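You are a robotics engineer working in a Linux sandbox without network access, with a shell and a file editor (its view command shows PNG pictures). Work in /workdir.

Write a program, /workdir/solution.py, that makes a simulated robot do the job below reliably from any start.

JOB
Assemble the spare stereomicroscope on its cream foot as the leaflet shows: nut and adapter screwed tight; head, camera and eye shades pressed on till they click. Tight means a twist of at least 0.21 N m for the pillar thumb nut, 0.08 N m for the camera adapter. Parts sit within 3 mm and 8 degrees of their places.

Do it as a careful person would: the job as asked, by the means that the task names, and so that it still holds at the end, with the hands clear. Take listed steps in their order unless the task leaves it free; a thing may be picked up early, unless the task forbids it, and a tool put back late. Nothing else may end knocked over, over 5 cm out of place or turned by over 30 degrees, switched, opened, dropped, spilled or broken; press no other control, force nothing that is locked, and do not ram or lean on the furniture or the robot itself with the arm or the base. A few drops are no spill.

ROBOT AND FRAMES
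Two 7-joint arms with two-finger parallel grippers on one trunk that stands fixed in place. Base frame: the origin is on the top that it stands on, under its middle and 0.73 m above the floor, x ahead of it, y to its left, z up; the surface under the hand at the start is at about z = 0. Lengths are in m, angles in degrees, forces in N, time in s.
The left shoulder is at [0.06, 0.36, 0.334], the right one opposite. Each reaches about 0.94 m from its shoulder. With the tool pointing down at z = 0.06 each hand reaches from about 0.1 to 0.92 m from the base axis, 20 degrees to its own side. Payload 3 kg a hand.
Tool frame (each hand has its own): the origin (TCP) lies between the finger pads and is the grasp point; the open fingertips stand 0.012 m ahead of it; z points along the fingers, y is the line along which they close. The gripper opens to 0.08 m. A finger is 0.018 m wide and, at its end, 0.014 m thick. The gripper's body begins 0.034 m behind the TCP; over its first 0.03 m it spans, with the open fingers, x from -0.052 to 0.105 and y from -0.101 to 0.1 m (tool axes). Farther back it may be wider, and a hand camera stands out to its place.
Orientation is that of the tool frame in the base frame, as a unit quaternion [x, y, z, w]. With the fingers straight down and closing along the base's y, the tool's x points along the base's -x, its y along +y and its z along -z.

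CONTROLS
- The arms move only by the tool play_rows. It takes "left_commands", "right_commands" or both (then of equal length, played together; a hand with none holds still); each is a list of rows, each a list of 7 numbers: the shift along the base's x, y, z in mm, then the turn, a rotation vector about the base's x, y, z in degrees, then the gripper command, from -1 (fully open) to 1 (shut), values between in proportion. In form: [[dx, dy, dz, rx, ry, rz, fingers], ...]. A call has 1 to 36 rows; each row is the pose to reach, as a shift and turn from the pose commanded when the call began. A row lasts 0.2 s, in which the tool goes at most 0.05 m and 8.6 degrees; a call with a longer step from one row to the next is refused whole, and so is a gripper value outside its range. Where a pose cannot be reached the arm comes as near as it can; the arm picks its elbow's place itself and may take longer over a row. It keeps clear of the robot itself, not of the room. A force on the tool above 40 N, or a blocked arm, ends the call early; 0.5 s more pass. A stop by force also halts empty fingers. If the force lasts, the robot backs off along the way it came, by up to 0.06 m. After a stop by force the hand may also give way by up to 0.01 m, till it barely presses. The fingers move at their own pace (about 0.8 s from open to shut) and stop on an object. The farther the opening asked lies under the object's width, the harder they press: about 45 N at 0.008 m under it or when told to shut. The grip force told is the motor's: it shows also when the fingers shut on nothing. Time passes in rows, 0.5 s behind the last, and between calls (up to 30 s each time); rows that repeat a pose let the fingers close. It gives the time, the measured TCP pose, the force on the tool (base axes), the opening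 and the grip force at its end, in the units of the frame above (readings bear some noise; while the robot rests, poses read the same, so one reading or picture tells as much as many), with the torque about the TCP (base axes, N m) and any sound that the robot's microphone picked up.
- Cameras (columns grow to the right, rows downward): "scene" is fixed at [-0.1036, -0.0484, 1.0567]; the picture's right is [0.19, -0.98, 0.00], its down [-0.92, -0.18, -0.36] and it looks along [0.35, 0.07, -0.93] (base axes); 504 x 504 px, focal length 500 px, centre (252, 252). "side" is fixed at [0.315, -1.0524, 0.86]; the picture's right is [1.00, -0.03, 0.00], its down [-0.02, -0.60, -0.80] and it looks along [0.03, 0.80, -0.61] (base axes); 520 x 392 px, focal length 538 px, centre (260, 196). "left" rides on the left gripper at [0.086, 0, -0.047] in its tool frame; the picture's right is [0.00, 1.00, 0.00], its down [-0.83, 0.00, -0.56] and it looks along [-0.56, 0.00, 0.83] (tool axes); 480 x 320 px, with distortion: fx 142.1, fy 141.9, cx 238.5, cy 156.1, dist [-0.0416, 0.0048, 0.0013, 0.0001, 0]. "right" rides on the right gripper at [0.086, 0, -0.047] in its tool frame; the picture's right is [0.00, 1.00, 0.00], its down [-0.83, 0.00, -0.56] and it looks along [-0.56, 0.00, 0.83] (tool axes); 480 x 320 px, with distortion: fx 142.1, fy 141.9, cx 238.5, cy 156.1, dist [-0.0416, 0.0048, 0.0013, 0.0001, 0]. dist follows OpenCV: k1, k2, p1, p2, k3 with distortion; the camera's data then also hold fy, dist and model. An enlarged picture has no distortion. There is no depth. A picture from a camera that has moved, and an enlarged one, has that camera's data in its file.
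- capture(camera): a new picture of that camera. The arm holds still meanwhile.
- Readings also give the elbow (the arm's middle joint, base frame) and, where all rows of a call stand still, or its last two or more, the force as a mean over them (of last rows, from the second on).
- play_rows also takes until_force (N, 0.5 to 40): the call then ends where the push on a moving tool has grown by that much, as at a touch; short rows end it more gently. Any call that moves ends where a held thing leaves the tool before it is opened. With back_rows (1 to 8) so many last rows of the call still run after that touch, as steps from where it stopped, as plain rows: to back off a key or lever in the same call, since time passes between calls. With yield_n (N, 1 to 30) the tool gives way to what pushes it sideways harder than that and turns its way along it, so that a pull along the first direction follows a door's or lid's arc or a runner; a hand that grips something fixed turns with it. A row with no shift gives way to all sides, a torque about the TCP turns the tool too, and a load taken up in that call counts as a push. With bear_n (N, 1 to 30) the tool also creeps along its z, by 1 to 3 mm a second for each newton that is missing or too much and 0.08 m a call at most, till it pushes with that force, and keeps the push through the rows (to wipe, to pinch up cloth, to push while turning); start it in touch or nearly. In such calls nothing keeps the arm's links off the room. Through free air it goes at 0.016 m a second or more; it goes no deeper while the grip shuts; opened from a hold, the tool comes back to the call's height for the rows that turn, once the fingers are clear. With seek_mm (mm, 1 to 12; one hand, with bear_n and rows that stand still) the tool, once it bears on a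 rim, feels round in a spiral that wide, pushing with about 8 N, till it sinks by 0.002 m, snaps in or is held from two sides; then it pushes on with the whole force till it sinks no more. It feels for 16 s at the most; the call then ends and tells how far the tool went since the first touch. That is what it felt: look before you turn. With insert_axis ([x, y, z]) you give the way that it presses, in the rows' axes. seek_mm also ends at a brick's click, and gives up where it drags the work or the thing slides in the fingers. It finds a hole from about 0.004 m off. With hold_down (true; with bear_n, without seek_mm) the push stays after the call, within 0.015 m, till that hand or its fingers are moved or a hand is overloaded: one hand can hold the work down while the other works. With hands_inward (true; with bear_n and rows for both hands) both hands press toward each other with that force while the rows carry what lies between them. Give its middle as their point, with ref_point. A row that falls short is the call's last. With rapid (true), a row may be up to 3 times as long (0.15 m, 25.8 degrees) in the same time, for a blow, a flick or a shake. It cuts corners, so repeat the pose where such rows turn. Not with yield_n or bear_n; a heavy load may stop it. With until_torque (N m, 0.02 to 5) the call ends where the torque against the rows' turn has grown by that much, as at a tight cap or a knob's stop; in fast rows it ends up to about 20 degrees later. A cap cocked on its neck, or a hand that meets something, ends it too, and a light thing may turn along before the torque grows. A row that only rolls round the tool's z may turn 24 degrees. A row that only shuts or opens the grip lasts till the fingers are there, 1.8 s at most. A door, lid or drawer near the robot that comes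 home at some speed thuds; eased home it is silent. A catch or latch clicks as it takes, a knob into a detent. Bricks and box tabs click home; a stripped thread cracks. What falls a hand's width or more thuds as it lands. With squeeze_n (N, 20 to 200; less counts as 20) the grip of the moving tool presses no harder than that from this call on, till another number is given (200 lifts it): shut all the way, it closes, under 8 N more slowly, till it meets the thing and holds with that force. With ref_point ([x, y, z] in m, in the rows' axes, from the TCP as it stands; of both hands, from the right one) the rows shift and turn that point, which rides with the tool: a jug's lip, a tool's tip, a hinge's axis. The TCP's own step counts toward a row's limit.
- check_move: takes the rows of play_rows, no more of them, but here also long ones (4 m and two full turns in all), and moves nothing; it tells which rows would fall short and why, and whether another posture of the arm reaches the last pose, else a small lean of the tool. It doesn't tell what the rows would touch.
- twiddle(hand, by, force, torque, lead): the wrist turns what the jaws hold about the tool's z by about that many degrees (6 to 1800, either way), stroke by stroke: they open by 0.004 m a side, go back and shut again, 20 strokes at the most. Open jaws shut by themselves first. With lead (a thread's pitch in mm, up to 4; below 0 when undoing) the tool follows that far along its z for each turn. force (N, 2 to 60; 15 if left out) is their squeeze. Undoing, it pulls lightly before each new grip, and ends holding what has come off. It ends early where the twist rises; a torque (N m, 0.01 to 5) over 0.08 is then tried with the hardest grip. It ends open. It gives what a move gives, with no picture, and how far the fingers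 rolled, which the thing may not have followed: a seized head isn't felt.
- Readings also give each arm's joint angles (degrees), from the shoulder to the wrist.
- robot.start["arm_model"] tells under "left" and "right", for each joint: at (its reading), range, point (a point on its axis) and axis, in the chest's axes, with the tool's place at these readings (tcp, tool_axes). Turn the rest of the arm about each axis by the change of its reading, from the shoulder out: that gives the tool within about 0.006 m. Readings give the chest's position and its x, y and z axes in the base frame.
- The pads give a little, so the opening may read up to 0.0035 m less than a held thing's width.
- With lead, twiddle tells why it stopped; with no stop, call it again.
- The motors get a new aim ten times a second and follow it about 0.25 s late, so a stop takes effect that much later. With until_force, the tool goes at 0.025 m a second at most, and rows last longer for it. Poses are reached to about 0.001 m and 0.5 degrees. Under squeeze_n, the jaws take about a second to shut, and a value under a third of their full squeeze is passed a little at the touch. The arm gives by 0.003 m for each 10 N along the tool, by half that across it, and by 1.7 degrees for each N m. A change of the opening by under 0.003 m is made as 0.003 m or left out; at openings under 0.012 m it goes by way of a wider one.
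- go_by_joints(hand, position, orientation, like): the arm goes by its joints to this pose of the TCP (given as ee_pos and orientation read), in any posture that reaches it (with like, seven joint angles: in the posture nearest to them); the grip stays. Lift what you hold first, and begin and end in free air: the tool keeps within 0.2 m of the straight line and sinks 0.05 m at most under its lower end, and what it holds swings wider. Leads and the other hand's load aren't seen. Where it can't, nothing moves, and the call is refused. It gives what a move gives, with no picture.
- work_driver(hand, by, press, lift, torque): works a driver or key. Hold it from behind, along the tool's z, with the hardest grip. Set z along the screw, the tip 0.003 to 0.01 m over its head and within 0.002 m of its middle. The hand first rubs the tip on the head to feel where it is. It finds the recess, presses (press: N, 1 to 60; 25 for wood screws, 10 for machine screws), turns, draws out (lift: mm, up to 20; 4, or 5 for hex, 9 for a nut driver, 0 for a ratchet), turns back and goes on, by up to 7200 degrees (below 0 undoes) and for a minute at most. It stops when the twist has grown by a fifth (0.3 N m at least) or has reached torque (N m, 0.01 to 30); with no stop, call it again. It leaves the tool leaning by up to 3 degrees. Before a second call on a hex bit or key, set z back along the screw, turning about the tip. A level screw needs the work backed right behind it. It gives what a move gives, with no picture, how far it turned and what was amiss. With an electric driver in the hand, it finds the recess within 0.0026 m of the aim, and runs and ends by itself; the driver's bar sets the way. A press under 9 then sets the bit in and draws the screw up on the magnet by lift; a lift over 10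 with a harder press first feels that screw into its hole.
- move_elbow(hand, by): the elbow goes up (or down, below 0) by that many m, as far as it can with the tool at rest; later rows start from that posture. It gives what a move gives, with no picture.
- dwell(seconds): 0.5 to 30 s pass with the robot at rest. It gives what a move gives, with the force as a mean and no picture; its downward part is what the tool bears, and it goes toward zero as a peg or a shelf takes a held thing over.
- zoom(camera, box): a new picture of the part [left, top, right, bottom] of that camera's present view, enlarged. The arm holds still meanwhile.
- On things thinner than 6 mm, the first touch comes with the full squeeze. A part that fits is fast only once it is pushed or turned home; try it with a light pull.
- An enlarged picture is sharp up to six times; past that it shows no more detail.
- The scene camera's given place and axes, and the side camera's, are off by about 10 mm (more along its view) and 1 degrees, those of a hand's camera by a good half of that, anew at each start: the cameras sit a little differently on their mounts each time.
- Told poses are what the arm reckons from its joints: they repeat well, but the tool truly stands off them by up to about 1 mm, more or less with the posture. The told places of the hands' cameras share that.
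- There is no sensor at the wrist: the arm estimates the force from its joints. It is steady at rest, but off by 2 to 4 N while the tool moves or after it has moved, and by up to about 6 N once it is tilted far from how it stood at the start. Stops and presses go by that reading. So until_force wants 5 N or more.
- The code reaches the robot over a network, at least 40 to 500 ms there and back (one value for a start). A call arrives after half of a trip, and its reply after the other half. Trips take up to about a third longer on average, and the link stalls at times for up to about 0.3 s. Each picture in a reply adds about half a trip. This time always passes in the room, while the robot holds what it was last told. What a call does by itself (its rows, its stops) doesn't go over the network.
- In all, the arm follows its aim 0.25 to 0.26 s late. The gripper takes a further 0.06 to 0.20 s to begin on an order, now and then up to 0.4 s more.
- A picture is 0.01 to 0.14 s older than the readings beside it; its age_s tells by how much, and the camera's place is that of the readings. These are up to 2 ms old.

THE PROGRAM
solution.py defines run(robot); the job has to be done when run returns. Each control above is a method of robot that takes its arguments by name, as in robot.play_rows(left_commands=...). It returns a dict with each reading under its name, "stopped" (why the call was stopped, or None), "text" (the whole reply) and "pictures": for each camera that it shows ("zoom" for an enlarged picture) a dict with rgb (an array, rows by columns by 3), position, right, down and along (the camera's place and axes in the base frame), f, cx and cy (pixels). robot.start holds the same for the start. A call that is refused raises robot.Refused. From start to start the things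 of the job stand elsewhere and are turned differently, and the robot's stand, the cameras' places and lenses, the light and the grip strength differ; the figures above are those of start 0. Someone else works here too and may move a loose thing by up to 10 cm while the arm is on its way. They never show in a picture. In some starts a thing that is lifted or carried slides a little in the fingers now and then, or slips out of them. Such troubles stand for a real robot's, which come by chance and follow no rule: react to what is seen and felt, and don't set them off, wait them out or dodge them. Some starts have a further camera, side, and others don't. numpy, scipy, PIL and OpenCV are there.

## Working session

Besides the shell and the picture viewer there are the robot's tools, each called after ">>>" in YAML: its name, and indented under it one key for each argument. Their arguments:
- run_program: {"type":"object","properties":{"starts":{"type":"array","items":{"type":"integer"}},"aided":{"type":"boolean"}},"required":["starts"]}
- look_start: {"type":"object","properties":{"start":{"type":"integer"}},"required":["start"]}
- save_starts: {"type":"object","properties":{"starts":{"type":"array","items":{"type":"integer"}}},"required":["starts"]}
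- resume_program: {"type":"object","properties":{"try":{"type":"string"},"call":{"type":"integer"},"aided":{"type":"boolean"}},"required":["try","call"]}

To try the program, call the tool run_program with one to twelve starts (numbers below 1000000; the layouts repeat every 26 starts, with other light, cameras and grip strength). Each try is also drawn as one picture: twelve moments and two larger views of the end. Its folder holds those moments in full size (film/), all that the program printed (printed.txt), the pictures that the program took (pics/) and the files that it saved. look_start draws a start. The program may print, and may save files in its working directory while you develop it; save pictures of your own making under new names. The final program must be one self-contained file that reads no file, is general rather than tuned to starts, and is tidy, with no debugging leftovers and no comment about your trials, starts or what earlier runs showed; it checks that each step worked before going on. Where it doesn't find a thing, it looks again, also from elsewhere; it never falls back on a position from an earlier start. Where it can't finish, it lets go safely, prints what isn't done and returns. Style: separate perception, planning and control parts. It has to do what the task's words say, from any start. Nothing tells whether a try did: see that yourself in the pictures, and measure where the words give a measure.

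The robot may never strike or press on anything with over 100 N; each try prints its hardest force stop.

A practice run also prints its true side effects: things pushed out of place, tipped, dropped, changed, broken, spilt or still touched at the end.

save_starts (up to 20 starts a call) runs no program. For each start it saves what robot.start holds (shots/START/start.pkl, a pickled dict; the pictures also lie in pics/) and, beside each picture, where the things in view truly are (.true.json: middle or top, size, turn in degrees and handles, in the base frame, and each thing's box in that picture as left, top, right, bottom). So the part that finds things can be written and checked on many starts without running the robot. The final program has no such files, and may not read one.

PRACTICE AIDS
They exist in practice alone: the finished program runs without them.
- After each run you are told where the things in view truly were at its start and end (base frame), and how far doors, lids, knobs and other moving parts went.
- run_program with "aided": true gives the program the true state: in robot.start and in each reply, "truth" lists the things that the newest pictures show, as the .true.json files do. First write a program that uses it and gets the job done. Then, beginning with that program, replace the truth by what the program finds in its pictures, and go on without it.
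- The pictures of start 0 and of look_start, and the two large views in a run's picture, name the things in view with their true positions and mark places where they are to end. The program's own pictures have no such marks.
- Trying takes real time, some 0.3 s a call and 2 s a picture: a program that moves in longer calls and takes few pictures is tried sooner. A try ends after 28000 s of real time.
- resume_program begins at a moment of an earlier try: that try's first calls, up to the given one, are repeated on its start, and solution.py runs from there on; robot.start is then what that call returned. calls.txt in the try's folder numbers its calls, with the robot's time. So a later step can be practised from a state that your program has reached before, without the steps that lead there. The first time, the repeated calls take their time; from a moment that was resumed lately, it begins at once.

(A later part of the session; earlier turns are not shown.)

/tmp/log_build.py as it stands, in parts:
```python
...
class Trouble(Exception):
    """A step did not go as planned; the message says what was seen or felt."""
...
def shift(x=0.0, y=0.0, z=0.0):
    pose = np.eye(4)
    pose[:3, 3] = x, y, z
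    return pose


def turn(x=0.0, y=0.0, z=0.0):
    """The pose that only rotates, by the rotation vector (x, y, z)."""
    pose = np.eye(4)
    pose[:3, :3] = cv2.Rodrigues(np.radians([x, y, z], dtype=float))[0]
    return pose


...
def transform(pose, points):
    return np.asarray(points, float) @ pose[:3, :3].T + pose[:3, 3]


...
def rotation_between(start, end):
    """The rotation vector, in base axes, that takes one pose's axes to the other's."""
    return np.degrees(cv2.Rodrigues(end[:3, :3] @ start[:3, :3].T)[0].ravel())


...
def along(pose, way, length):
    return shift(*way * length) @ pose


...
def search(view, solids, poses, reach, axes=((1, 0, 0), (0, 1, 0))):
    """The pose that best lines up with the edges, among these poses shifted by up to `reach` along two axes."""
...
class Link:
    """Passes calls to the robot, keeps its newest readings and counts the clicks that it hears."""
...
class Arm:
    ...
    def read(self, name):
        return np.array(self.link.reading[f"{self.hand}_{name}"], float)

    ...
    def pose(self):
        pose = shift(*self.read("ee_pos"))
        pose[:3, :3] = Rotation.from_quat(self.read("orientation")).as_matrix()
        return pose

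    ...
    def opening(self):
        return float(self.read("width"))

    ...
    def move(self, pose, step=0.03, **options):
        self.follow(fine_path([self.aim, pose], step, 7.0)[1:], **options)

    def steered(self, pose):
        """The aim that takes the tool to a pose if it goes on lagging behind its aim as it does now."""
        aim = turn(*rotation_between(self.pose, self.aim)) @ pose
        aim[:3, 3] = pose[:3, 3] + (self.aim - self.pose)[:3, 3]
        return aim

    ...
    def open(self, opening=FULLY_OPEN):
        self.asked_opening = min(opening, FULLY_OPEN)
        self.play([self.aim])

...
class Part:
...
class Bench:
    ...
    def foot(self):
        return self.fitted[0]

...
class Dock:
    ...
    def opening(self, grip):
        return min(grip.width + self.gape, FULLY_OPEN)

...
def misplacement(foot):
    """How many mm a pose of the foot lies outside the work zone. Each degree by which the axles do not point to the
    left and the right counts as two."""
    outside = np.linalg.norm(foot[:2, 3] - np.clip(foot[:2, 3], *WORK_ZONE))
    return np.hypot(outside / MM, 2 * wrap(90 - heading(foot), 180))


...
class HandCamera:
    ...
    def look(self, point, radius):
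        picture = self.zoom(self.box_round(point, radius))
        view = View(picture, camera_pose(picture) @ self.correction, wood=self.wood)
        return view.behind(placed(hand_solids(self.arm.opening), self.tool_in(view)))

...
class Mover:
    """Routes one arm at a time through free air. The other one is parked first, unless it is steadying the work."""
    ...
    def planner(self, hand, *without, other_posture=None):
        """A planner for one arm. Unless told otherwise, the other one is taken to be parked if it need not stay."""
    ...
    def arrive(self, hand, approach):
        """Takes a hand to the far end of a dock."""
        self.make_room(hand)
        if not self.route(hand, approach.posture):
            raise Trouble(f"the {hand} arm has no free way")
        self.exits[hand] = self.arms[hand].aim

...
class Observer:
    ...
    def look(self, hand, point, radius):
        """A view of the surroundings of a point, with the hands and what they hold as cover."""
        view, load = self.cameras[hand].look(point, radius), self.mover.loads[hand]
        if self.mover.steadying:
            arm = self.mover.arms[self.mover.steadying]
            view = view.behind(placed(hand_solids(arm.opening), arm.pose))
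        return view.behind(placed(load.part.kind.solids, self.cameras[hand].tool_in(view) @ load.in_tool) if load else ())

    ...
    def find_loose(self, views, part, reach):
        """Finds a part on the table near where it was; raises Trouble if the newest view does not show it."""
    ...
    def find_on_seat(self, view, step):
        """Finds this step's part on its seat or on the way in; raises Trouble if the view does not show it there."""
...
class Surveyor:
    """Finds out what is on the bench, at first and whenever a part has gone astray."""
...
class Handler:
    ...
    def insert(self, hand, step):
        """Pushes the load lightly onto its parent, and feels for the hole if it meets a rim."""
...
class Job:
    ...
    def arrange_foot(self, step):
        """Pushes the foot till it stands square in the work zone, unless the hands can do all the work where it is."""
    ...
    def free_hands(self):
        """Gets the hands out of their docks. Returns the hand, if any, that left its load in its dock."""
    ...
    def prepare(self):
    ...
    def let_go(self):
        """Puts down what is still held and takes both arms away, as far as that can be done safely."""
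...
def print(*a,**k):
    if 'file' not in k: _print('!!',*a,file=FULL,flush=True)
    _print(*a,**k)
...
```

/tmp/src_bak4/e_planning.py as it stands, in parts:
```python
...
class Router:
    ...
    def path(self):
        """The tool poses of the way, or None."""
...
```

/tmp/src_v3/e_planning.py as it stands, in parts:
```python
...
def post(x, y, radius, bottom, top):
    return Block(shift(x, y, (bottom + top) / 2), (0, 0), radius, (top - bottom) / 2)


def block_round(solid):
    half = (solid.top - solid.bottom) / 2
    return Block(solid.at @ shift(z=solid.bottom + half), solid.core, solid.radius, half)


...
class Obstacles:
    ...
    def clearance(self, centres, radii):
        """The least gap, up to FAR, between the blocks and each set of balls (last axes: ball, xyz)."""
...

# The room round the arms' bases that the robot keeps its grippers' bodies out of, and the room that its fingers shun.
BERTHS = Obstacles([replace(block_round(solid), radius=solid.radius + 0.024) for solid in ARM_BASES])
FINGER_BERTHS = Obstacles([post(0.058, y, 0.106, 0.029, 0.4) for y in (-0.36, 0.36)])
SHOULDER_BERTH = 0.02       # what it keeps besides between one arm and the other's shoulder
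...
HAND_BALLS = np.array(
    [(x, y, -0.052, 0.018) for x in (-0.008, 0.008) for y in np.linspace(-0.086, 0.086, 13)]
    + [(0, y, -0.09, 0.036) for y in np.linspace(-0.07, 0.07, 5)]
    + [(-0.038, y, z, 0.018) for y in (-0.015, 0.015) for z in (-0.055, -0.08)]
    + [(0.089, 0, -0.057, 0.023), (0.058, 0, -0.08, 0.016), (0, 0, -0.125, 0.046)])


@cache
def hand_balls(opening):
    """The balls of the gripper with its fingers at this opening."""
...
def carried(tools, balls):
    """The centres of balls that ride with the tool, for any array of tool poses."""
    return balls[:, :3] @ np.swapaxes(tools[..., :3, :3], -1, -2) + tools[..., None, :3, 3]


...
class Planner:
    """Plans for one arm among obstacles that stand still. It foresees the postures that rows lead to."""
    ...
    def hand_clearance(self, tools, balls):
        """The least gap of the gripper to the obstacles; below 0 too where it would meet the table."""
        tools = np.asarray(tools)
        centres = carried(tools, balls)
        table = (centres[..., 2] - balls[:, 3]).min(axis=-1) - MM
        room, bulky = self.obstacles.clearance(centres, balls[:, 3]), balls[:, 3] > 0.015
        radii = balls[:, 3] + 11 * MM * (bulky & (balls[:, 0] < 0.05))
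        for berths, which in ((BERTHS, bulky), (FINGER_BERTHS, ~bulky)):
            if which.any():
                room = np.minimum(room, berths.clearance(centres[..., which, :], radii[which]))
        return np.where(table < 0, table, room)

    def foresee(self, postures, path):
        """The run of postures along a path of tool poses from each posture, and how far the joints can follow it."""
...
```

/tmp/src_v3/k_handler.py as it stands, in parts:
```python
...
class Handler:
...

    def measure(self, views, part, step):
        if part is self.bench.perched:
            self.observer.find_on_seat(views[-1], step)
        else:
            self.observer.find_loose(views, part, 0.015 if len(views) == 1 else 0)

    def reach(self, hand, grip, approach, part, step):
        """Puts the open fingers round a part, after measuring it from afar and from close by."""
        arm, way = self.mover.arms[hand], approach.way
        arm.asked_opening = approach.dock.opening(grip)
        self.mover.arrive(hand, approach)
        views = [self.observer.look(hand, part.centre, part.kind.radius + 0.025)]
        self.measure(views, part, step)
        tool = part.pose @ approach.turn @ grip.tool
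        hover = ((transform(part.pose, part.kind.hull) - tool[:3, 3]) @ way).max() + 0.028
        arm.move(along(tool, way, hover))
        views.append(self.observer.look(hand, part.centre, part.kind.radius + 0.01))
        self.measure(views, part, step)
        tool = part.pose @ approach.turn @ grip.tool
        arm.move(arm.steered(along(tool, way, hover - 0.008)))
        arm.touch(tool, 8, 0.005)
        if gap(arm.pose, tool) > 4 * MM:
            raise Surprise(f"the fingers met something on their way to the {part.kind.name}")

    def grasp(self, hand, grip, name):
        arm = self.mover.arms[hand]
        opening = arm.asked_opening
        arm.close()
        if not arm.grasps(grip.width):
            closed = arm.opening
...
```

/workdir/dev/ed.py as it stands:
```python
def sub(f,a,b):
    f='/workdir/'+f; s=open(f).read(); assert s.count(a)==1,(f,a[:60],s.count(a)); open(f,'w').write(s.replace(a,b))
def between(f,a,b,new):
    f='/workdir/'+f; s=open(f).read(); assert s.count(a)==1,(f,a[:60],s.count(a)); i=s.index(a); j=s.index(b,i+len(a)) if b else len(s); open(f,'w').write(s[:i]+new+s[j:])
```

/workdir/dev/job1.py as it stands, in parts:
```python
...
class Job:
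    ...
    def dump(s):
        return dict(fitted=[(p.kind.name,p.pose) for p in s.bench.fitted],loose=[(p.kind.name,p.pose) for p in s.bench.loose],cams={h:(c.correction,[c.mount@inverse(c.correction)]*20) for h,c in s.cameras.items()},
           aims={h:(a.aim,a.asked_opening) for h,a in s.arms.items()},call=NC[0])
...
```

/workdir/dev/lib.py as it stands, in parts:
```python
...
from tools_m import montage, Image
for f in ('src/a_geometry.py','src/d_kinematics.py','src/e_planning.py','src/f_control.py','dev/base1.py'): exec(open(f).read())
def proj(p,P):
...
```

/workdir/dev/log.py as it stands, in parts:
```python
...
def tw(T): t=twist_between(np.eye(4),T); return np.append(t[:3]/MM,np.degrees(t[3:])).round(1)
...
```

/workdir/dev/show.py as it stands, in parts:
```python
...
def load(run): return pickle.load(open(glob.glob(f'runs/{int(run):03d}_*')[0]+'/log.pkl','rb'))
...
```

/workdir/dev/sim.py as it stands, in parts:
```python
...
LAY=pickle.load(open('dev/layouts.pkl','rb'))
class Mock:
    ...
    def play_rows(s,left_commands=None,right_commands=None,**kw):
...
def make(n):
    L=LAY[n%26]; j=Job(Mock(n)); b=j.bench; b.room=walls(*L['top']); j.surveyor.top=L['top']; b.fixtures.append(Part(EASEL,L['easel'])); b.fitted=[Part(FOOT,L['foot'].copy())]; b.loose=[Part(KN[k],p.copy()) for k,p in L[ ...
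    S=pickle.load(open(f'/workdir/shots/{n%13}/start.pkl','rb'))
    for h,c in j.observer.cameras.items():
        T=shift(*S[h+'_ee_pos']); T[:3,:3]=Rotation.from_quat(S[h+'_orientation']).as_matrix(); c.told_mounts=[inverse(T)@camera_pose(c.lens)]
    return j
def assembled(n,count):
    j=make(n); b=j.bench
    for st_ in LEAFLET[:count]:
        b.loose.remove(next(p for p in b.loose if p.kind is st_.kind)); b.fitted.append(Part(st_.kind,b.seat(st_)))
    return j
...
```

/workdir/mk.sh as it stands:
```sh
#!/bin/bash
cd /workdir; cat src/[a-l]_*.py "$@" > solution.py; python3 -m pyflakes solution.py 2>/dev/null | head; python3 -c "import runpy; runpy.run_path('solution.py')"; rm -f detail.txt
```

>>> resume_program:
  try: "067_start21"
  call: 527
  aided: true

```text
start 21: the program ran to its end; ended at 1080 s after 6 calls; force stops 0; side effects: ms tube is still touched; ms head is still touched; picture: runs/071_start21/film.png
truly, at the start (base frame, m): microscope foot middle [0.34, -0.06, 0.076], turned -90.0 degrees; stage disc middle [0.188, 0.367, 0.005], turned 108.0 degrees; stage clip middle [0.271, 0.188, 0.009], turned 11.0 degrees; stage clip middle [0.205, 0.268, 0.009], turned -27.0 degrees; stop collar middle [0.384, 0.197, 0.012], turned -133.0 degrees; focus arm middle [0.435, 0.326, 0.024], turned 17.0 degrees; blue focus wheel middle [0.28, 0.076, 0.01], turned 64.0 degrees; blue focus wheel middle [0.125, 0.056, 0.01], turned 103.0 degrees; yellow-banded light ring middle [0.137, -0.053, 0.018], turned -50.0 degrees; zoom objective middle [0.235, -0.23, 0.044], turned -87.0 degrees; ribbed zoom ring middle [0.152, -0.469, 0.01], turned 87.0 degrees; eyepiece middle [0.483, -0.349, 0.025], turned -52.0 degrees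; eyepiece middle [0.361, -0.493, 0.025], turned -128.0 degrees; pillar thumb nut middle [0.341, 0.094, 0.01], turned -175.0 degrees; binocular head middle [0.348, -0.223, 0.035], turned -48.0 degrees; camera adapter middle [0.154, -0.261, 0.015], turned -151.0 degrees
truly, at the end (base frame, m): microscope foot middle [0.343, -0.058, 0.076], turned -90.0 degrees; stage disc middle [0.316, -0.058, 0.021], turned -59.0 degrees; stage clip middle [0.324, -0.022, 0.029], turned -90.0 degrees; stop collar middle [0.4, -0.058, 0.078], turned -90.0 degrees; focus arm middle [0.352, -0.058, 0.114], turned -90.0 degrees; blue focus wheel middle [0.401, -0.09, 0.116], turned 0.0 degrees; blue focus wheel middle [0.401, -0.026, 0.116], turned 0.0 degrees; eyepiece middle [0.483, -0.349, 0.025], turned -52.0 degrees; eyepiece middle [0.361, -0.493, 0.025], turned -128.0 degrees; pillar thumb nut middle [0.4, -0.058, 0.147], turned 73.0 degrees; binocular head middle [0.311, -0.057, 0.204], turned -81.0 degrees; camera adapter middle [0.146, -0.262, 0.017], turned 54.0 degrees; red camera module middle [0.511, -0.437, 0.017], turned -60.0 degrees; green eye shade middle [0.314, -0.413, 0.009], turned -84.0 degrees; green eye shade middle [0.371, -0.362, 0.009], turned 108.0 degrees
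d meet the robot's body; short by 0.007 m and 0.0 degrees; no clear posture reaches the last pose from here)", 'truth': [{'name': 'microscope foot', 'centre': [0.34, -0.06, 0.076], 'size': [0.144, 0.174, 0.152], 'yaw': -90.0, 'tilt': 0, 'foot_top_z': [0.0, 0.152]}, {'name': 'stop collar', 'centre': [0.397, -0.059, 0.078], 'size': [0.037, 0.031, 0.024], 'yaw': -89.0, 'tilt': 0, 'foot_top_z': [0.066, 0.09]}, {'name': 'focus arm', 'centre': [0.35, -0.06, 0.114], 'size': [0.076, 0.131, 0.048], 'yaw': -90.0, 'tilt': 0, 'foot_top_z': [0.09, 0.138]}, {'name': 'blue focus wheel', 'centre': [0.398, -0.091, 0.116], 'size': [0.037, 0.037, 0.02], 'yaw': 0.0, 'tilt': 90, 'foot_top_z': [0.095, 0.136]}, {'name': 'blue focus wheel', 'centre': [0.398, -0.027, 0.116], 'size': [0.037, 0.037, 0.02], 'yaw': 0.0, 'tilt': 90, 'foot_top_z': [0.09, 0.142]}, {'name': 'yellow-banded light ring', 'centre': [0.314, -0.059, 0.12], 'size': [0.058, 0.058, 0.036], 'yaw': 54.0, 'tilt': 0, 'foot_top_z': [0.102, 0.138]}, {'name': 'eyepiece', 'centre': [0.483, -0.349, 0.025], 'size': [0.028, 0.028, 0.05], 'yaw': -52.0, 'tilt': 0, 'foot_top_z': [0.0, 0.05]}, {'name': 'eyepiece', 'centre': [0.361, -0.493, 0.025], 'size': [0.028, 0.028, 0.05], 'yaw': -128.0, 'tilt': 0, 'foot_top_z': [0.0, 0.05]}, {'name': 'pillar thumb nut', 'centre': [0.397, -0.059, 0.147], 'size': [0.031, 0.031, 0.019], 'yaw': 73.0, 'tilt': 0, 'foot_top_z': [0.138, 0.157]}, {'name': 'binocular head', 'centre': [0.307, -0.059, 0.203], 'size': [0.09, 0.071, 0.07], 'yaw': -90.0, 'tilt': 0, 'foot_top_z': [0.168, 0.238]}, {'name': 'camera adapter', 'centre': [0.153, -0.26, 0.015], 'size': [0.029, 0.029, 0.041], 'yaw': -159.0, 'tilt': 90, 'foot_top_z': [0.0, 0.03]}, {'name': 'red camera module', 'centre': [0.511, -0.437, 0.017], 'size': [0.043, 0.043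, 0.034], 'yaw': -60.0, 'tilt': 0, 'foot_top_z': [0.0, 0.034]}, {'name': 'green eye shade', 'centre': [0.314, -0.413, 0.009], 'size': [0.035, 0.035, 0.018], 'yaw': -84.0, 'tilt': 0, 'foot_top_z': [0.0, 0.018]}, {'name': 'green eye shade', 'centre': [0.371, -0.362, 0.009], 'size': [0.035, 0.035, 0.018], 'yaw': 108.0, 'tilt': 0, 'foot_top_z': [0.0, 0.018]}], 'pictures': {}}
1079.8 stopped in row 1 (left hand): the arm was blocked (hand on the robot's body); the commanded pose is now the measured one [0.1504, -0.2592, 0.0195] [16.7, 74.3, 56.6, 111.4, -25.8, 23.1, 100.6] [("left joints allow a turn about the tool's z of", [40.0, 0.0]), ('the left wrist leant on something, up to 32 N', '')]
```

```bash
cd /workdir; sed "s/'truth'.*//" runs/071_start21/printed.txt | cut -c1-520
```

```text
(-4, 0) {'stopped': None, 'text': 'every row is in reach', 'every row is in reach': '', 
(-4.8, -0.7) {'stopped': None, 'text': 'every row is in reach', 'every row is in reach': '', 
(-6, -1) {'stopped': None, 'text': "left hand would fall short: row 2, 3, 4, 5, 6, 7 (row 2: the arm would meet the robot's body; short by 0.006 m and 0.0 degrees; another posture of the arm reaches the last pose)", 'left hand would fall short': "row 2, 3, 4, 5, 6, 7 (row 2: the arm would meet the robot's body; short by 0.006 m and 0.0 degrees; another posture of the arm reaches the last pose)", 
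(-8, -2) {'stopped': None, 'text': "left hand would fall short: row 2, 3, 4, 5, 6, 7 (row 2: the arm would meet the robot's body; short by 0.008 m and 0.0 degrees; another posture of the arm reaches the last pose)", 'left hand would fall short': "row 2, 3, 4, 5, 6, 7 (row 2: the arm would meet the robot's body; short by 0.008 m and 0.0 degrees; another posture of the arm reaches the last pose)", 
(-20, -20) {'stopped': None, 'text': "left hand would fall short: row 1, 2, 3, 4, 5, 6, 7 (row 1: the arm would meet the robot's body; short by 0.007 m and 0.0 degrees; no clear posture reaches the last pose from here)", 'left hand would fall short': "row 1, 2, 3, 4, 5, 6, 7 (row 1: the arm would meet the robot's body; short by 0.007 m and 0.0 degrees; no clear posture reaches the last pose from here)", 
1079.8 stopped in row 1 (left hand): the arm was blocked (hand on the robot's body); the commanded pose is now the measured one [0.1504, -0.2592, 0.0195] [16.7, 74.3, 56.6, 111.4, -25.8, 23.1, 100.6] [("left joints allow a turn about the tool's z of", [40.0, 0.0]), ('the left wrist leant on something, up to 32 N', '')]
```

```bash
cd /workdir; cat > solution.py <<'E'
import numpy as np, cv2
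def run(robot):
    def ok(z,d,f,u=(-.69,-.72)):
        rows=[[5,5,0,0,0,0,f],[5,5,z,0,0,0,f],[u[0]*d,u[1]*d,z,0,0,0,f]]
        return 'every row' in robot.check_move(left_commands=rows)['text']
    def edge(z,f):
        lo,hi=-4,40
        for i in range(7):
            m=(lo+hi)/2
            if ok(z,m,f): lo=m
            else: hi=m
        return round(lo,1)
    Z=(0,5,10,15,20,30,45,60,80,100,130)
    print('held',[(z,edge(z,1)) for z in Z])
    r=robot.play_rows(left_commands=[[0,0,0,0,0,0,-.1]]*3); print(r['left_width'],r['left_ee_pos'],r['left_orientation'])
    print('open',[(z,edge(z,-.1)) for z in Z])
E
```

```text
(no output)
```

>>> resume_program:
  try: "067_start21"
  call: 527

```text
start 21: the program ran to its end; ended at 1120 s after 155 calls; force stops 0; side effects: none; picture: runs/072_start21/film.png
truly, at the start (base frame, m): microscope foot middle [0.34, -0.06, 0.076], turned -90.0 degrees; stage disc middle [0.188, 0.367, 0.005], turned 108.0 degrees; stage clip middle [0.271, 0.188, 0.009], turned 11.0 degrees; stage clip middle [0.205, 0.268, 0.009], turned -27.0 degrees; stop collar middle [0.384, 0.197, 0.012], turned -133.0 degrees; focus arm middle [0.435, 0.326, 0.024], turned 17.0 degrees; blue focus wheel middle [0.28, 0.076, 0.01], turned 64.0 degrees; blue focus wheel middle [0.125, 0.056, 0.01], turned 103.0 degrees; yellow-banded light ring middle [0.137, -0.053, 0.018], turned -50.0 degrees; zoom objective middle [0.235, -0.23, 0.044], turned -87.0 degrees; ribbed zoom ring middle [0.152, -0.469, 0.01], turned 87.0 degrees; eyepiece middle [0.483, -0.349, 0.025], turned -52.0 degrees; eyepiece middle [0.361, -0.493, 0.025], turned -128.0 degrees; pillar thumb nut middle [0.341, 0.094, 0.01], turned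 -175.0 degrees; binocular head middle [0.348, -0.223, 0.035], turned -48.0 degrees; camera adapter middle [0.154, -0.261, 0.015], turned -151.0 degrees
truly, at the end (base frame, m): microscope foot middle [0.34, -0.06, 0.076], turned -90.0 degrees; stop collar middle [0.397, -0.059, 0.078], turned -89.0 degrees; focus arm middle [0.35, -0.06, 0.114], turned -90.0 degrees; blue focus wheel middle [0.398, -0.091, 0.116], turned 0.0 degrees; blue focus wheel middle [0.398, -0.027, 0.116], turned 0.0 degrees; yellow-banded light ring middle [0.314, -0.059, 0.12], turned 54.0 degrees; eyepiece middle [0.483, -0.349, 0.025], turned -52.0 degrees; eyepiece middle [0.361, -0.493, 0.025], turned -128.0 degrees; pillar thumb nut middle [0.397, -0.059, 0.147], turned 73.0 degrees; binocular head middle [0.307, -0.059, 0.203], turned -90.0 degrees; camera adapter middle [0.153, -0.26, 0.015], turned -150.0 degrees; red camera module middle [0.511, -0.437, 0.017], turned -60.0 degrees; green eye shade middle [0.314, -0.413, 0.009], turned -84.0 degrees; green eye shade middle [0.371, -0.362, 0.009], turned 108.0 degrees
held [(0, 2.9), (5, 2.9), (10, 2.9), (15, 2.9), (20, 2.9), (30, 3.2), (45, 17.0), (60, 17.0), (80, 17.0), (100, 17.0), (130, 17.0)]
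0.0439 [0.1574, -0.2583, 0.0175] [-0.233, 0.895, -0.099, -0.367]
open [(0, 2.9), (5, 2.9), (10, 2.9), (15, 2.9), (20, 2.9), (30, 3.2), (45, 17.0), (60, 17.0), (80, 17.0), (100, 17.0), (130, 17.0)]
```

```bash
cd /workdir; cat dev/probe.py | cut -c1-260; echo; cat dev/t_probe3.py | cut -c1-260; ls -la dev/probe_data.pkl
```

```text
def run(robot):
    np.set_printoptions(suppress=True,linewidth=200,precision=3)
    s=robot.start
    print(s['left_joint angles'],s['left_ee_pos'],s['left_elbow'],s['right_joint angles'])
    print(s['text'][:900])
    import pickle
    for c in ('left','side','right'):
        robot.capture(camera=c)

exec(open('/workdir/dev/show.py').read().split("if __name__")[0])
import re
P=pickle.load(open('runs/033_start1/probe.pkl','rb'))+pickle.load(open('runs/032_start1/probe.pkl','rb')); st=pickle.load(open('shots/1/start.pkl','rb'))
K={h:Kinematics(h,st) for h in HANDS}
B=Part(STAND,np.eye(4)).blocks; base=Obstacles(B[3:]); base.FAR=.2
n=len(HAND_BALLS); rows=[]; data=[]
for p in P:
    m=re.search(r'\(row (\d+): ([^;]*);',p['text']); op=p.get('open',.08); hb=hand_balls(op)
    k=K[p['hand']]; pl=Planner(k,B)
    path=fine_path([p['aim'],p['path'][0]])[1:]; n0=len(path)-1; (Q,),(c,)=pl.foresee(p['q'][None],path+p['path'][1:]); Q=Q[:c]
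    last=int(m[1])-1 if m else len(p['path'])
    for i in range(min(last+1,len(p['path']),len(Q)-n0)):
        if i==last and ('body' not in m[2] or i==0): continue
        q=Q[n0+i]; T=p['path'][i]; fr=k.frames(q); C=link_centres(fr,k.side); H=carried(T,hb)
        if abs(T[1,3])<.14: continue
        c=lambda o,s:float(o.clearance(H[s],hb[s,3]))*1000
        sel=LINK_OF_BALL>3; side=np.sign(T[1,3])
        data.append((i==last,T,op,q,p['hand']))
        rows.append((i==last,c(base,slice(n,None)),c(base,slice(0,n-3)),c(base,slice(n-3,n-1)),float(base.clearance(C[sel],LINK_RADII[sel]))*1000,op*1000,angle_between(T[:3,2],-UP),np.degrees(np.arctan2(side*T[1,3]-.36,T[0,3]-.06)),np.hypot(side*T[1,3]-.36,T[0
pickle.dump(data,open('dev/probe_data.pkl','wb'))
R=np.array(rows); np.set_printoptions(precision=0)
print('stop finger body camera arm open lean az r z own')
S=R[(R[:,0]==1)&(R[:,1]<45)]; print(S[np.argsort(S[:,7])])
ok=R[R[:,0]==0]
for j,name in enumerate(('finger','body','camera','arm')): print(name,np.sort(ok[:,1+j])[:16])
-rw-r--r-- 1 agent agent 954967 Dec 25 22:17 dev/probe_data.pkl
```

```bash
cd /workdir; cat > dev/prb.py <<'E'

def run(robot):
    import re,pickle
    link=Link(robot); arm=Arm(link,'left'); arm.open(.044); arm.move(shift(.01,.01,.1)@arm.aim); arm.move(shift(.1,.05,.15)@arm.aim)
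    out=[]
    for what,point,spin,leans in(('camera',(.089,0,-.057),0,(0,45,70,-20)),('end',(0,.086,-.052),90,(0,))):
      for lean in leans:
        for az in (0,25,50,75,100):
            line=[]
            for z in (.08,.105,.125,.145,.16,.18,.23):
                u=turn(z=az)[:3,0]
                R=turn(z=az)@turn(y=lean)@FINGERS_DOWN@turn(z=spin)
                if R[:3,:3]@np.array(point)@u>0 and spin: R=R@turn(z=180)
                c=lambda r:shift(*(np.array((.06,-.36,z))+r*u-R[:3,:3]@point))@R
                rs=np.arange(.15,.082,-.002); path=[shift(z=.1)@c(.17)]+[c(r) for r in rs]
                if path[1][2,3]<.015: line.append('  .'); continue
                rows=[[*(p-arm.aim)[:3,3]/MM,*rotation_between(arm.aim,p),-.1] for p in path]
                t=robot.check_move(left_commands=np.round(rows,3).tolist())['text']; m=re.search(r'\(row (\d+): ([^;]*);',t)
                k=int(m[1])-1 if m else len(path)
                if m and 'body' in m[2] and k>1: out.append((what,lean,az,z,path[k-1],path[k])); line.append('%3.0f'%(rs[k-2]*1000))
                else: line.append('  x' if m else '  o')
            print(what,lean,az,*line)
    pickle.dump(out,open('prb.pkl','wb'))
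E
./mk.sh dev/prb.py; grep -n "^FINGERS_DOWN" src/*.py
```

```text
src/a_geometry.py:101:FINGERS_DOWN = turn(y=180)
```

>>> resume_program:
  try: "067_start21"
  call: 527

```text
start 21: the program ran to its end; ended at 1124 s after 158 calls; force stops 0; side effects: none; picture: runs/073_start21/film.png
truly, at the start (base frame, m): microscope foot middle [0.34, -0.06, 0.076], turned -90.0 degrees; stage disc middle [0.188, 0.367, 0.005], turned 108.0 degrees; stage clip middle [0.271, 0.188, 0.009], turned 11.0 degrees; stage clip middle [0.205, 0.268, 0.009], turned -27.0 degrees; stop collar middle [0.384, 0.197, 0.012], turned -133.0 degrees; focus arm middle [0.435, 0.326, 0.024], turned 17.0 degrees; blue focus wheel middle [0.28, 0.076, 0.01], turned 64.0 degrees; blue focus wheel middle [0.125, 0.056, 0.01], turned 103.0 degrees; yellow-banded light ring middle [0.137, -0.053, 0.018], turned -50.0 degrees; zoom objective middle [0.235, -0.23, 0.044], turned -87.0 degrees; ribbed zoom ring middle [0.152, -0.469, 0.01], turned 87.0 degrees; eyepiece middle [0.483, -0.349, 0.025], turned -52.0 degrees; eyepiece middle [0.361, -0.493, 0.025], turned -128.0 degrees; pillar thumb nut middle [0.341, 0.094, 0.01], turned -175.0 degrees; binocular head middle [0.348, -0.223, 0.035], turned -48.0 degrees; camera adapter middle [0.154, -0.261, 0.015], turned -151.0 degrees
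truly, at the end (base frame, m): microscope foot middle [0.34, -0.06, 0.076], turned -90.0 degrees; stage disc middle [0.314, -0.059, 0.021], turned -59.0 degrees; stage clip middle [0.322, -0.096, 0.029], turned 90.0 degrees; stage clip middle [0.321, -0.023, 0.029], turned -90.0 degrees; stop collar middle [0.397, -0.059, 0.078], turned -89.0 degrees; focus arm middle [0.35, -0.06, 0.114], turned -90.0 degrees; blue focus wheel middle [0.398, -0.091, 0.116], turned 0.0 degrees; blue focus wheel middle [0.398, -0.027, 0.116], turned 0.0 degrees; yellow-banded light ring middle [0.314, -0.059, 0.12], turned 54.0 degrees; ribbed zoom ring middle [0.313, -0.059, 0.158], turned -138.0 degrees; eyepiece middle [0.483, -0.349, 0.025], turned -52.0 degrees; eyepiece middle [0.361, -0.493, 0.025], turned -128.0 degrees; pillar thumb nut middle [0.397, -0.059, 0.147], turned 73.0 degrees; binocular head middle [0.307, -0.059, 0.203], turned -90.0 degrees; camera adapter middle [0.153, -0.26, 0.015], turned -150.0 degrees; red camera module middle [0.511, -0.437, 0.017], turned -60.0 degrees
camera 0 0 120 120   x   x   x   x   o
camera 0 25 122 122 122   x   x   x   o
camera 0 50 124 124 124 118 108   x   x
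camera 0 75   x   x   x   x   x   x   x
camera 0 100   x   x   x   x   x   x   x
camera 45 0   .   . 110 110  92  92  92
camera 45 25   .   . 112 112  94  94  94
camera 45 50   .   . 114 114  94  94  94
camera 45 75   .   . 112 112  94  94   x
camera 45 100   .   .   x   x   x   x   x
camera 70 0   .   .   x   x   x   x 138
camera 70 25   .   . 122 138 138 138 138
camera 70 50   .   . 122 140 140 140 140
camera 70 75   .   . 120 138 138 138 138
camera 70 100   .   .   x   x   x   x   x
camera -20 0 124 124   x   x   x   x   x
camera -20 25 126 126   x   x   x   x   x
camera -20 50 126   x   x   x   x   x   x
camera -20 75   x   x   x   x   x   x   x
camera -20 100   x   x   x   x   x   x   x
end 0 0   x   x   x   x   x   x   x
end 0 25   x   x   x   x   x   x   x
end 0 50   x   x   x   x   x   x   x
end 0 75   x   x   x   x   x   x   x
end 0 100   x   x   x   x   x   x   x
```

```bash
cd /workdir; export OMP_NUM_THREADS=1 OPENBLAS_NUM_THREADS=1; python3 - <<'E'
import sys; sys.path.insert(0,'dev')
from ed import *
sub('src/e_planning.py','''# The room round the arms' bases that the robot keeps its grippers' bodies out of, and the room that its fingers shun.
BERTHS = Obstacles([replace(block_round(solid), radius=solid.radius + 0.024) for solid in ARM_BASES])
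''','''# The room round the arms' bases that the robot keeps its grippers' bodies, their cameras and their fingers out of.
BERTHS = Obstacles([replace(block_round(solid), radius=solid.radius + 0.024) for solid in ARM_BASES])
CAMERA_BERTHS = Obstacles([post(0.06, y, 0.091, 0, 0.145) for y in (-0.36, 0.36)])
''')
sub('src/e_planning.py','''    + [(0.089, 0, -0.057, 0.023), (0.058, 0, -0.08, 0.016), (0, 0, -0.125, 0.046)])
''','''    + [(0.089, 0, -0.057, 0.023), (0.058, 0, -0.08, 0.016), (0, 0, -0.125, 0.046)])
CAMERA_BALLS = np.array([(0.102, y, -0.066, 0.023) for y in (-0.01, 0.01)])     # as the robot reckons with it
''')
sub('src/e_planning.py','''        for berths, which in ((BERTHS, bulky), (FINGER_BERTHS, ~bulky)):
            if which.any():
                room = np.minimum(room, berths.clearance(centres[..., which, :], radii[which]))
''','''        for berths, which in ((BERTHS, bulky), (FINGER_BERTHS, ~bulky)):
            if which.any():
                room = np.minimum(room, berths.clearance(centres[..., which, :], radii[which]))
        if bulky.any():
            room = np.minimum(room, CAMERA_BERTHS.clearance(carried(tools, CAMERA_BALLS), CAMERA_BALLS[:, 3]))
''')
E
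./mk.sh dev/log.py; cat > dev/t_x.py <<'E'
import sys; A=sys.argv[1:]; sys.argv=sys.argv[:1]
exec(open('/workdir/dev/sim.py').read())
D=pickle.load(open('dev/probe_data.pkl','rb')); j=make(1)
pl=Planner(j.mover.arms['left'].kinematics,Part(STAND,np.eye(4)).blocks)
R=np.array([(s,pl.hand_clearance(T,hand_balls(op))*1000,CAMERA_BERTHS.clearance(carried(T,CAMERA_BALLS),.023)*1000) for s,T,op,q,h in D])
np.set_printoptions(precision=0)
print('stops',np.sort(R[R[:,0]==1,1])); print('ok camera',np.sort(R[R[:,0]==0,2])[:20])
P=pickle.load(open('runs/073_start21/prb.pkl','rb'))
print([(l,a,z,round(float(pl.hand_clearance(T2,hand_balls(.044)))*1000)) for w,l,a,z,T1,T2 in P])
T=shift(.1574,-.2582,.0175); T[:3,:3]=Rotation.from_quat([-0.234, 0.895, -0.1, -0.367]).as_matrix(); print(pl.hand_clearance(T,hand_balls(.044))*1000)
E
python3 dev/t_x.py
```

```text
stops [-23. -21. -20. -19. -19. -18. -18. -18. -17. -17. -16. -16. -16. -15. -15. -14. -13. -13. -13. -12. -12. -12. -12. -12. -11. -11. -11. -11. -11. -11. -11. -11. -11. -11. -10. -10. -10. -10.  -9.  -9.  -9.  -9.  -9.
  -8.  -8.  -8.  -8.  -8.  -8.  -8.  -8.  -7.  -7.  -7.  -7.  -7.  -7.  -6.  -6.  -6.  -6.  -6.  -6.  -6.  -6.  -6.  -6.  -6.  -6.  -6.  -6.  -5.  -5.  -5.  -5.  -5.  -5.  -5.  -5.  -5.  -5.  -5.  -4.  -4.  -4.  -4.
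  -4.  -4.  -4.  -4.  -4.  -4.  -3.  -3.  -3.  -3.  -3.  -3.  -2.  -2.  -2.  -2.  -2.  -2.  -2.  -2.  -2.  -1.  -1.  -1.  -1.  -1.  -1.  -1.  -1.  -0.  -0.  -0.  -0.   0.   1.   1.   7.]
ok camera [-11.  -6.  -6.  -6.  -6.  -6.  -5.  -4.  -4.  -4.  -4.  -3.  -3.  -3.  -2.  -1.  -1.  -1.  -1.  -1.]
[(0, 0, 0.08, -9), (0, 0, 0.105, -9), (0, 25, 0.08, -7), (0, 25, 0.105, -7), (0, 25, 0.125, -7), (0, 50, 0.08, -5), (0, 50, 0.105, -5), (0, 50, 0.125, -5), (0, 50, 0.145, -8), (0, 50, 0.16, 1), (45, 0, 0.125, -8), (45, 0, 0.145, -2), (45, 0, 0.16, -14), (45, 0, 0.18, -14), (45, 0, 0.23, -14), (45, 25, 0.125, -6), (45, 25, 0.145, 0), (45, 25, 0.16, -12), (45, 25, 0.18, -12), (45, 25, 0.23, -12), (45, 50, 0.125, -4), (45, 50, 0.145, 1), (45, 50, 0.16, -12), (45, 50, 0.18, -12), (45, 50, 0.23, -12), (45, 75, 0.125, -6), (45, 75, 0.145, 0), (45, 75, 0.16, -12), (45, 75, 0.18, -12), (70, 0, 0.23, -3), (70, 25, 0.125, -14), (70, 25, 0.145, -3), (70, 25, 0.16, -3), (70, 25, 0.18, -3), (70, 25, 0.23, -3), (70, 50, 0.125, -14), (70, 50, 0.145, -2), (70, 50, 0.16, -2), (70, 50, 0.18, -2), (70, 50, 0.23, -2), (70, 75, 0.125, -14), (70, 75, 0.145, -4), (70, 75, 0.16, -4), (70, 75, 0.18, -4), (70, 75, 0.23, -4), (-20, 0, 0.08, -7), (-20, 0, 0.105, -7), (-20, 25, 0.08, -5), (-20, 25, 0.105, -5), (-20, 50, 0.08, -5)]
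-0.7059257302562474
```

```bash
cd /workdir; export OMP_NUM_THREADS=1 OPENBLAS_NUM_THREADS=1; python3 - <<'E'
import sys; sys.path.insert(0,'dev')
from ed import *
sub('src/e_planning.py','post(0.06, y, 0.091, 0, 0.145)','post(0.06, y, 0.091, 0, 0.15)')
between('src/k_handler.py','    def measure(self, views, part, step):','        arm.move(arm.steered(along(tool, way, hover - 0.008)))','''    def reach(self, hand, grip, approach, part, step):
        """Puts the open fingers round a part, after measuring it from afar and from close by."""
        arm, way, views = self.mover.arms[hand], approach.way, []

        def measured_tool(margin):
            views.append(self.observer.look(hand, part.centre, part.kind.radius + margin))
            if part is self.bench.perched:
                self.observer.find_on_seat(views[-1], step)
            else:
                self.observer.find_loose(views, part, 0.015 if len(views) == 1 else 0)
            tools = [along(part.pose @ approach.turn @ grip.tool, way, back) for back in (0, 0.02, 0.04)]
            if self.mover.planner(hand, part).hand_clearance(tools, HAND_BALLS).min() < 0:
                raise Trouble(f"the {hand} hand has no room for this grip on the {part.kind.name}")
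            return tools[0]

        arm.asked_opening = approach.dock.opening(grip)
        self.mover.arrive(hand, approach)
        tool = measured_tool(0.025)
        hover = ((transform(part.pose, part.kind.hull) - tool[:3, 3]) @ way).max() + 0.028
        arm.move(along(tool, way, hover))
        tool = measured_tool(0.01)
        self.mover.exits[hand] = along(tool, way, approach.dock.length)
''')
E
./mk.sh dev/log.py; awk 'length>124{print FILENAME": "FNR}' src/*.py; grep -n "\.measure(" src/*.py dev/log.py; bash dev/sim_all.sh "0 1 2 3 4 5 6 20" "7 8 9 10 11 12 14"
```

```text
0 SHOVEr1 stageR1 stageL1 stageR2 stop R3 focusL1 pillaR1 focusR2 focusL3 lightL0 zoom L3 zoom L1 binocL0 camerL8 HOLDR2/38/90 camerR1 eyepiL0 eyepiR0 eye sR0 eye sR1 resets 69 rows 2120 20 s
1 stageR7 stageR2 stageR3 stop L4 focusR2 pillaR2 focusR2 focusR2 lightL0 zoom L2 zoom L3 binocL0 camerR6 HOLDL2/-38/90 camerR3 eyepiL0 eyepiR0 eye sR1 eye sL2 resets 80 rows 2098 28 s
2 stageR1 stageL2 stageL12 stop R4 focusL2 pillaL1 focusL2 focusL3 lightL1 zoom L3 zoom R2 binocL1 camerR6 HOLDR2/38/90 camerL0 eyepiL1 eyepiR1 eye sR1 eye sR2 resets 77 rows 1989 29 s
3 stageR2 stageR3 stageL4 stop R5 focusL1 pillaR1 focusL2 focusL9r focusL2 lightL0 zoom R3 zoom R1 binocL1 camerL4 HOLDL2/-38/90 camerL6 eyepiL1 eyepiR3 eye sR1 eye sL2 resets 76 rows 2303 37 s
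4 stageL1 stageR1 stageL1 stop R3 focusR5 pillaL6 focusL5 focusR4 lightR1 zoom L2 zoom R7 binocL2 camerL6r camerL4 HOLDR2/-38/90 camerR0 eyepiL0 eyepiL7r eyepiL0 eye sR2 eye sR2 resets 90 rows 2580 47 s
5 stageR7 stageL1 stageL2 stop L3 focusR1 pillaR0 focusL2 focusL11r focusL1 lightL4 zoom L0 zoom R1 binocL8r binocL0 camerR5 HOLDR2/38/90 camerL0 eyepiL2 eyepiR3 eye sL1 eye sL4 resets 71 rows 2202 94 s
6 stageR1 stageR2 stageR2 stop L3 focusR1 pillaR0 focusR3 focusL6 lightL0 zoom R4 zoom R0 binocL6r binocL1 camerR8r camerL5 HOLDL2/-38/90 camerL0 eyepiL1 eyepiR0 eye sL0 eye sR0 resets 79 rows 2330 23 s
20 SHOVEr1 binocL3r SHOVEl0 SHOVEl1 SHOVEr3 stageL1 stageR1 stageL10r stageL2 stop L5 focusL1 pillaL9r pillaR0 focusL1 focusL2 lightL1 zoom L1 zoom R2 binocL3 camerR6 HOLDL1/38/90 camerL1 eyepiL0 eyepiR0 eye sL0 eye sL1 resets 89 rows 3002 38 s
7 stageL9r stageR1 stageR8 binocR4r stageL11r stageR3 stop R4 focusL1 pillaL0 focusL1 focusL4 lightL1 zoom L1 zoom R4 binocR1 camerL6 HOLDL1/-38/90 camerL0 eyepiR0 eyepiR0 eye sR1 eye sR2 resets 76 rows 2455 44 s
8 stageL4 stageL2 stageR2 stop R4 focusR2 pillaR1 focusL1 focusL4 lightR0 zoom L0 zoom L7 binocL0 camerR11r camerL3 HOLDL2/-38/90 camerL1 eyepiL0 eyepiR2 eye sL1 eye sL6 resets 68 rows 2318 38 s
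9 stageR2 stageR4r stageR2 stageR10 stop R4 focusL1 pillaL1 focusR1 focusR1 lightL4 zoom L0 zoom R7 binocL2 camerL6 HOLDL1/-38/90 camerL3 eyepiL1 eyepiR2 eye sR1 eye sR0 resets 77 rows 2142 19 s
eyepiece: the left arm has no free way
10 stageL2 stageL2 stageR2 stop R4 focusR1 pillaL0 focusR4 focusR2 lightR1 zoom L0 zoom L0 binocL2 camerR10 HOLDL4/-38/90 camerL4 eyepiL2 eyepiL5 eyepiL9 eye sR1 eye sR4 resets 80 rows 2013 133 s
11 stageR1 stageR3 stageR5r stageR3 stop R4 focusL1 pillaR0 focusR1 focusR3 lightR0 zoom L3 zoom L1 binocR1 camerR6 HOLDL2/-38/90 camerL1 eyepiL0 eyepiL3 eye sR1 eye sR10r eye sR0 resets 84 rows 2538 65 s
12 stageL2 stageR2 stageL7 stop L3 focusR2 pillaR2 focusL4 focusL2 lightR1 zoom L0 zoom L1 binocL1 camerR7 HOLDR1/38/90 camerR4 eyepiR0 eyepiR2 eye sR0 eye sR0 resets 63 rows 2106 22 s
14 stageL9r stageL2 stageR11r stageL4 stageL14r stageL4 stop L4 focusR2 pillaR3 focusL1 focusL3 lightR4 zoom R0 zoom L2 binocR1 camerL5r camerL4 HOLDL1/38/90 camerL2 eyepiL0 eyepiR0 eye sL0 eye sL1 resets 93 rows 2665 61 s
```

```bash
cd /workdir; export OMP_NUM_THREADS=1 OPENBLAS_NUM_THREADS=1; cat > dev/t_x.py <<'E'
import sys; A=sys.argv[1:]; sys.argv=sys.argv[:1]
exec(open('/workdir/dev/sim.py').read())
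VERB=1
j=assembled(10,15); b=j.bench
print([(p.kind.name,(p.centre*1000).round()) for p in b.loose])
_r=Mover.route
def route(s,h,q):
    t=time.time(); q0=s.arms[h].posture; r=_r(s,h,q); print('route',h,q0.round(),q.round(),r,round(time.time()-t,1),'load',bool(s.loads[h])); return r
Mover.route=route
for k in (0,1):
    j=assembled(10,15); b=j.bench; E=[p for p in b.loose if p.kind is EYEPIECE]
    E[0].pose=[p for n,p in LAY[10]['loose'] if n=='eyepiece'][k].copy(); print(E[0].centre); j.do(LEAFLET[15])
E
python3 dev/t_x.py 2>&1 | cut -c1-250
```

```text
[('eye shade', array([ 199., -295.,    9.])), ('eye shade', array([ 447., -353.,    9.])), ('eyepiece', array([ 108., -110.,   25.]))]
[ 0.27 -0.34  0.02]
  pick eyepiece left [ 265. -337.   25.] grip [  0.   0.  37.   0. -25.   0.] cost 2.8 0.4 1.1 [  63.   47.    8.   78.   22.   60. -109.] [  88.   -9.   -7.  130.  -20.   80. -145.]
route left [  0. -45.   0. 120.   0. 105.   0.] [  63.   47.    8.   78.   22.   60. -109.] True 0.1 load False
route left [  62.   47.    8.   78.   22.   60. -109.] [  88.   -9.   -7.  130.  -20.   80. -145.] True 0.3 load True
[ 0.11 -0.11  0.02]
  pick eyepiece left [ 108. -110.   25.] grip [ 0.  0. 37.  0. 15.  0.] cost 4.5 3.1 0.7 [ 21.  15.  61. 144. -55.  30. -81.] [ 97. -17. -16. 138. -26.  69.  53.]
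route left [  0. -45.   0. 120.   0. 105.   0.] [ 21.  15.  61. 144. -55.  30. -81.] False 12.1 load False
eyepiece: the left arm has no free way
  pick eyepiece right [ 108. -110.   25.] grip [  0.   0.  37.   0. -15.   0.] cost 9.0 7.8 0.5 [ 120.  -27.  -48.  171.  -31.   49. -167.] [  78.  -37.   -2.  157.  -20.   62. -109.]
route right [  0. -45.   0. 120.   0. 105.   0.] [ 120.  -27.  -48.  171.  -31.   49. -167.] True 2.3 load False
route right [ 126.  -31.  -56.  170.  -37.   51. -163.] [  78.  -37.   -2.  157.  -20.   62. -109.] True 0.5 load True
```

```bash
cd /workdir; cat > dev/fs.py <<'E'

# development only: pushes the foot into made-up zones, then stops
def _run(s):
    s.prepare(); b=s.bench; x,y=b.foot.pose[:2,3]
    Job.workable=lambda s: misplacement(s.bench.foot.pose)<20
    _m=Surveyor.measure_foot
    def m(v):
        e=tw(b.foot.pose)[[0,1,5]]; _m(v); print('expected',e,'found',tw(b.foot.pose)[[0,1,5]])
    Surveyor.measure_foot=m
    for zone in (WORK_ZONE,((.33,y+.05),(.39,y+.06))):
        globals()['WORK_ZONE']=zone; s.tolerated=16; s.relayed=[]
        try: s.arrange_foot(LEAFLET[0])
        except Trouble as t: print(t); s.free_hands()
        print('done',round(misplacement(b.foot.pose)))
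    s.let_go()
Job.run=_run
E
./mk.sh dev/log.py dev/fs.py
```

```text
(no output)
```

>>> run_program:
  starts: [10,4]
  aided: true

```text
start 10: the program ran to its end; ended at 384 s after 229 calls; force stops 3, the hardest at 40 N; side effects: none; picture: runs/074_start10/film.png
truly, at the start (base frame, m): microscope foot middle [0.295, -0.072, 0.076], turned -89.0 degrees; stage disc middle [0.149, -0.026, 0.005], turned 161.0 degrees; stage clip middle [0.253, 0.212, 0.009], turned -109.0 degrees; stage clip middle [0.376, 0.049, 0.009], turned 80.0 degrees; stop collar middle [0.298, 0.307, 0.012], turned -53.0 degrees; focus arm middle [0.438, 0.269, 0.024], turned -132.0 degrees; blue focus wheel middle [0.431, -0.007, 0.01], turned 88.0 degrees; blue focus wheel middle [0.146, 0.204, 0.01], turned -176.0 degrees; yellow-banded light ring middle [0.3, 0.127, 0.018], turned -76.0 degrees; zoom objective middle [0.364, -0.354, 0.044], turned 127.0 degrees; ribbed zoom ring middle [0.458, -0.267, 0.01], turned 97.0 degrees; eyepiece middle [0.109, -0.109, 0.025], turned 112.0 degrees; eyepiece middle [0.265, -0.335, 0.025], turned -150.0 degrees; pillar thumb nut middle [0.468, -0.186, 0.01], turned -72.0 degrees; binocular head middle [0.276, -0.226, 0.035], turned -95.0 degrees; camera adapter middle [0.52, -0.38, 0.015], turned -156.0 degrees
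truly, at the end (base frame, m): microscope foot middle [0.326, -0.03, 0.076], turned -90.0 degrees; stage disc middle [0.107, 0.037, 0.005], turned 164.0 degrees; stage clip middle [0.253, 0.212, 0.009], turned -109.0 degrees; stage clip middle [0.374, 0.063, 0.009], turned 90.0 degrees; stop collar middle [0.298, 0.307, 0.012], turned -53.0 degrees; focus arm middle [0.438, 0.269, 0.024], turned -132.0 degrees; blue focus wheel middle [0.542, 0.379, 0.01], turned 88.0 degrees; blue focus wheel middle [0.146, 0.204, 0.01], turned -176.0 degrees; yellow-banded light ring middle [0.3, 0.127, 0.018], turned -76.0 degrees; zoom objective middle [0.364, -0.354, 0.044], turned 127.0 degrees; ribbed zoom ring middle [0.458, -0.267, 0.01], turned 97.0 degrees; eyepiece middle [0.109, -0.109, 0.025], turned 112.0 degrees; eyepiece middle [0.265, -0.335, 0.025], turned -150.0 degrees; pillar thumb nut middle [0.468, -0.186, 0.01], turned -72.0 degrees; binocular head middle [0.276, -0.226, 0.035], turned -95.0 degrees; camera adapter middle [0.52, -0.38, 0.015], turned -156.0 degrees
expected [313.8 -71.5 -89.2] found [314.1 -74.1 -87.7]
expected [327.8 -73.6 -87.7] found [325.9 -72.6 -89.1]
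done 12
expected [325.2 -32.3 -89.1] found [326.  -31.1 -90.2]
done 10
calls 229 t 383.8 cpu 49

start 4: the program ran to its end; ended at 526 s after 263 calls; force stops 0; side effects: none; picture: runs/074_start4/film.png
truly, at the start (base frame, m): microscope foot middle [0.269, -0.023, 0.076], turned 97.0 degrees; stage disc middle [0.27, 0.142, 0.005], turned -82.0 degrees; stage clip middle [0.256, 0.215, 0.009], turned 165.0 degrees; stage clip middle [0.459, 0.098, 0.009], turned 35.0 degrees; stop collar middle [0.363, 0.211, 0.012], turned -17.0 degrees; focus arm middle [0.058, 0.146, 0.024], turned -131.0 degrees; blue focus wheel middle [0.431, -0.009, 0.01], turned 135.0 degrees; blue focus wheel middle [0.305, 0.348, 0.01], turned 147.0 degrees; yellow-banded light ring middle [0.405, -0.394, 0.018], turned -143.0 degrees; zoom objective middle [0.155, -0.168, 0.044], turned -35.0 degrees; ribbed zoom ring middle [0.192, -0.408, 0.01], turned -173.0 degrees; eyepiece middle [0.414, -0.288, 0.025], turned -59.0 degrees; eyepiece middle [0.138, -0.254, 0.025], turned -62.0 degrees; pillar thumb nut middle [0.118, 0.033, 0.01], turned 168.0 degrees; binocular head middle [0.303, -0.26, 0.035], turned -101.0 degrees; camera adapter middle [0.42, -0.08, 0.015], turned -56.0 degrees
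truly, at the end (base frame, m): microscope foot middle [0.282, 0.023, 0.076], turned 89.0 degrees; stage disc middle [0.27, 0.142, 0.005], turned -82.0 degrees; stage clip middle [0.256, 0.215, 0.009], turned 165.0 degrees; stage clip middle [0.459, 0.098, 0.009], turned 35.0 degrees; stop collar middle [0.363, 0.211, 0.012], turned -17.0 degrees; focus arm middle [0.46, 0.34, 0.024], turned 135.0 degrees; blue focus wheel middle [0.431, -0.009, 0.01], turned 135.0 degrees; blue focus wheel middle [0.305, 0.348, 0.01], turned 147.0 degrees; yellow-banded light ring middle [0.405, -0.394, 0.018], turned -143.0 degrees; zoom objective middle [0.155, -0.168, 0.044], turned -35.0 degrees; ribbed zoom ring middle [0.192, -0.408, 0.01], turned -173.0 degrees; eyepiece middle [0.414, -0.288, 0.025], turned -59.0 degrees; eyepiece middle [0.138, -0.254, 0.025], turned -62.0 degrees; pillar thumb nut middle [0.52, 0.221, 0.01], turned 91.0 degrees; binocular head middle [0.303, -0.26, 0.035], turned -101.0 degrees; camera adapter middle [0.42, -0.08, 0.015], turned -56.0 degrees
expected [280.1 -22.6  91. ] found [282.9 -23.   90.4]
done 55
expected [282.7  -1.6  90.4] found [282.5  -0.1  89.9]
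expected [282.5  21.3  89.9] found [282.1  22.8  89. ]
done 48
calls 263 t 526.1 cpu 70
```

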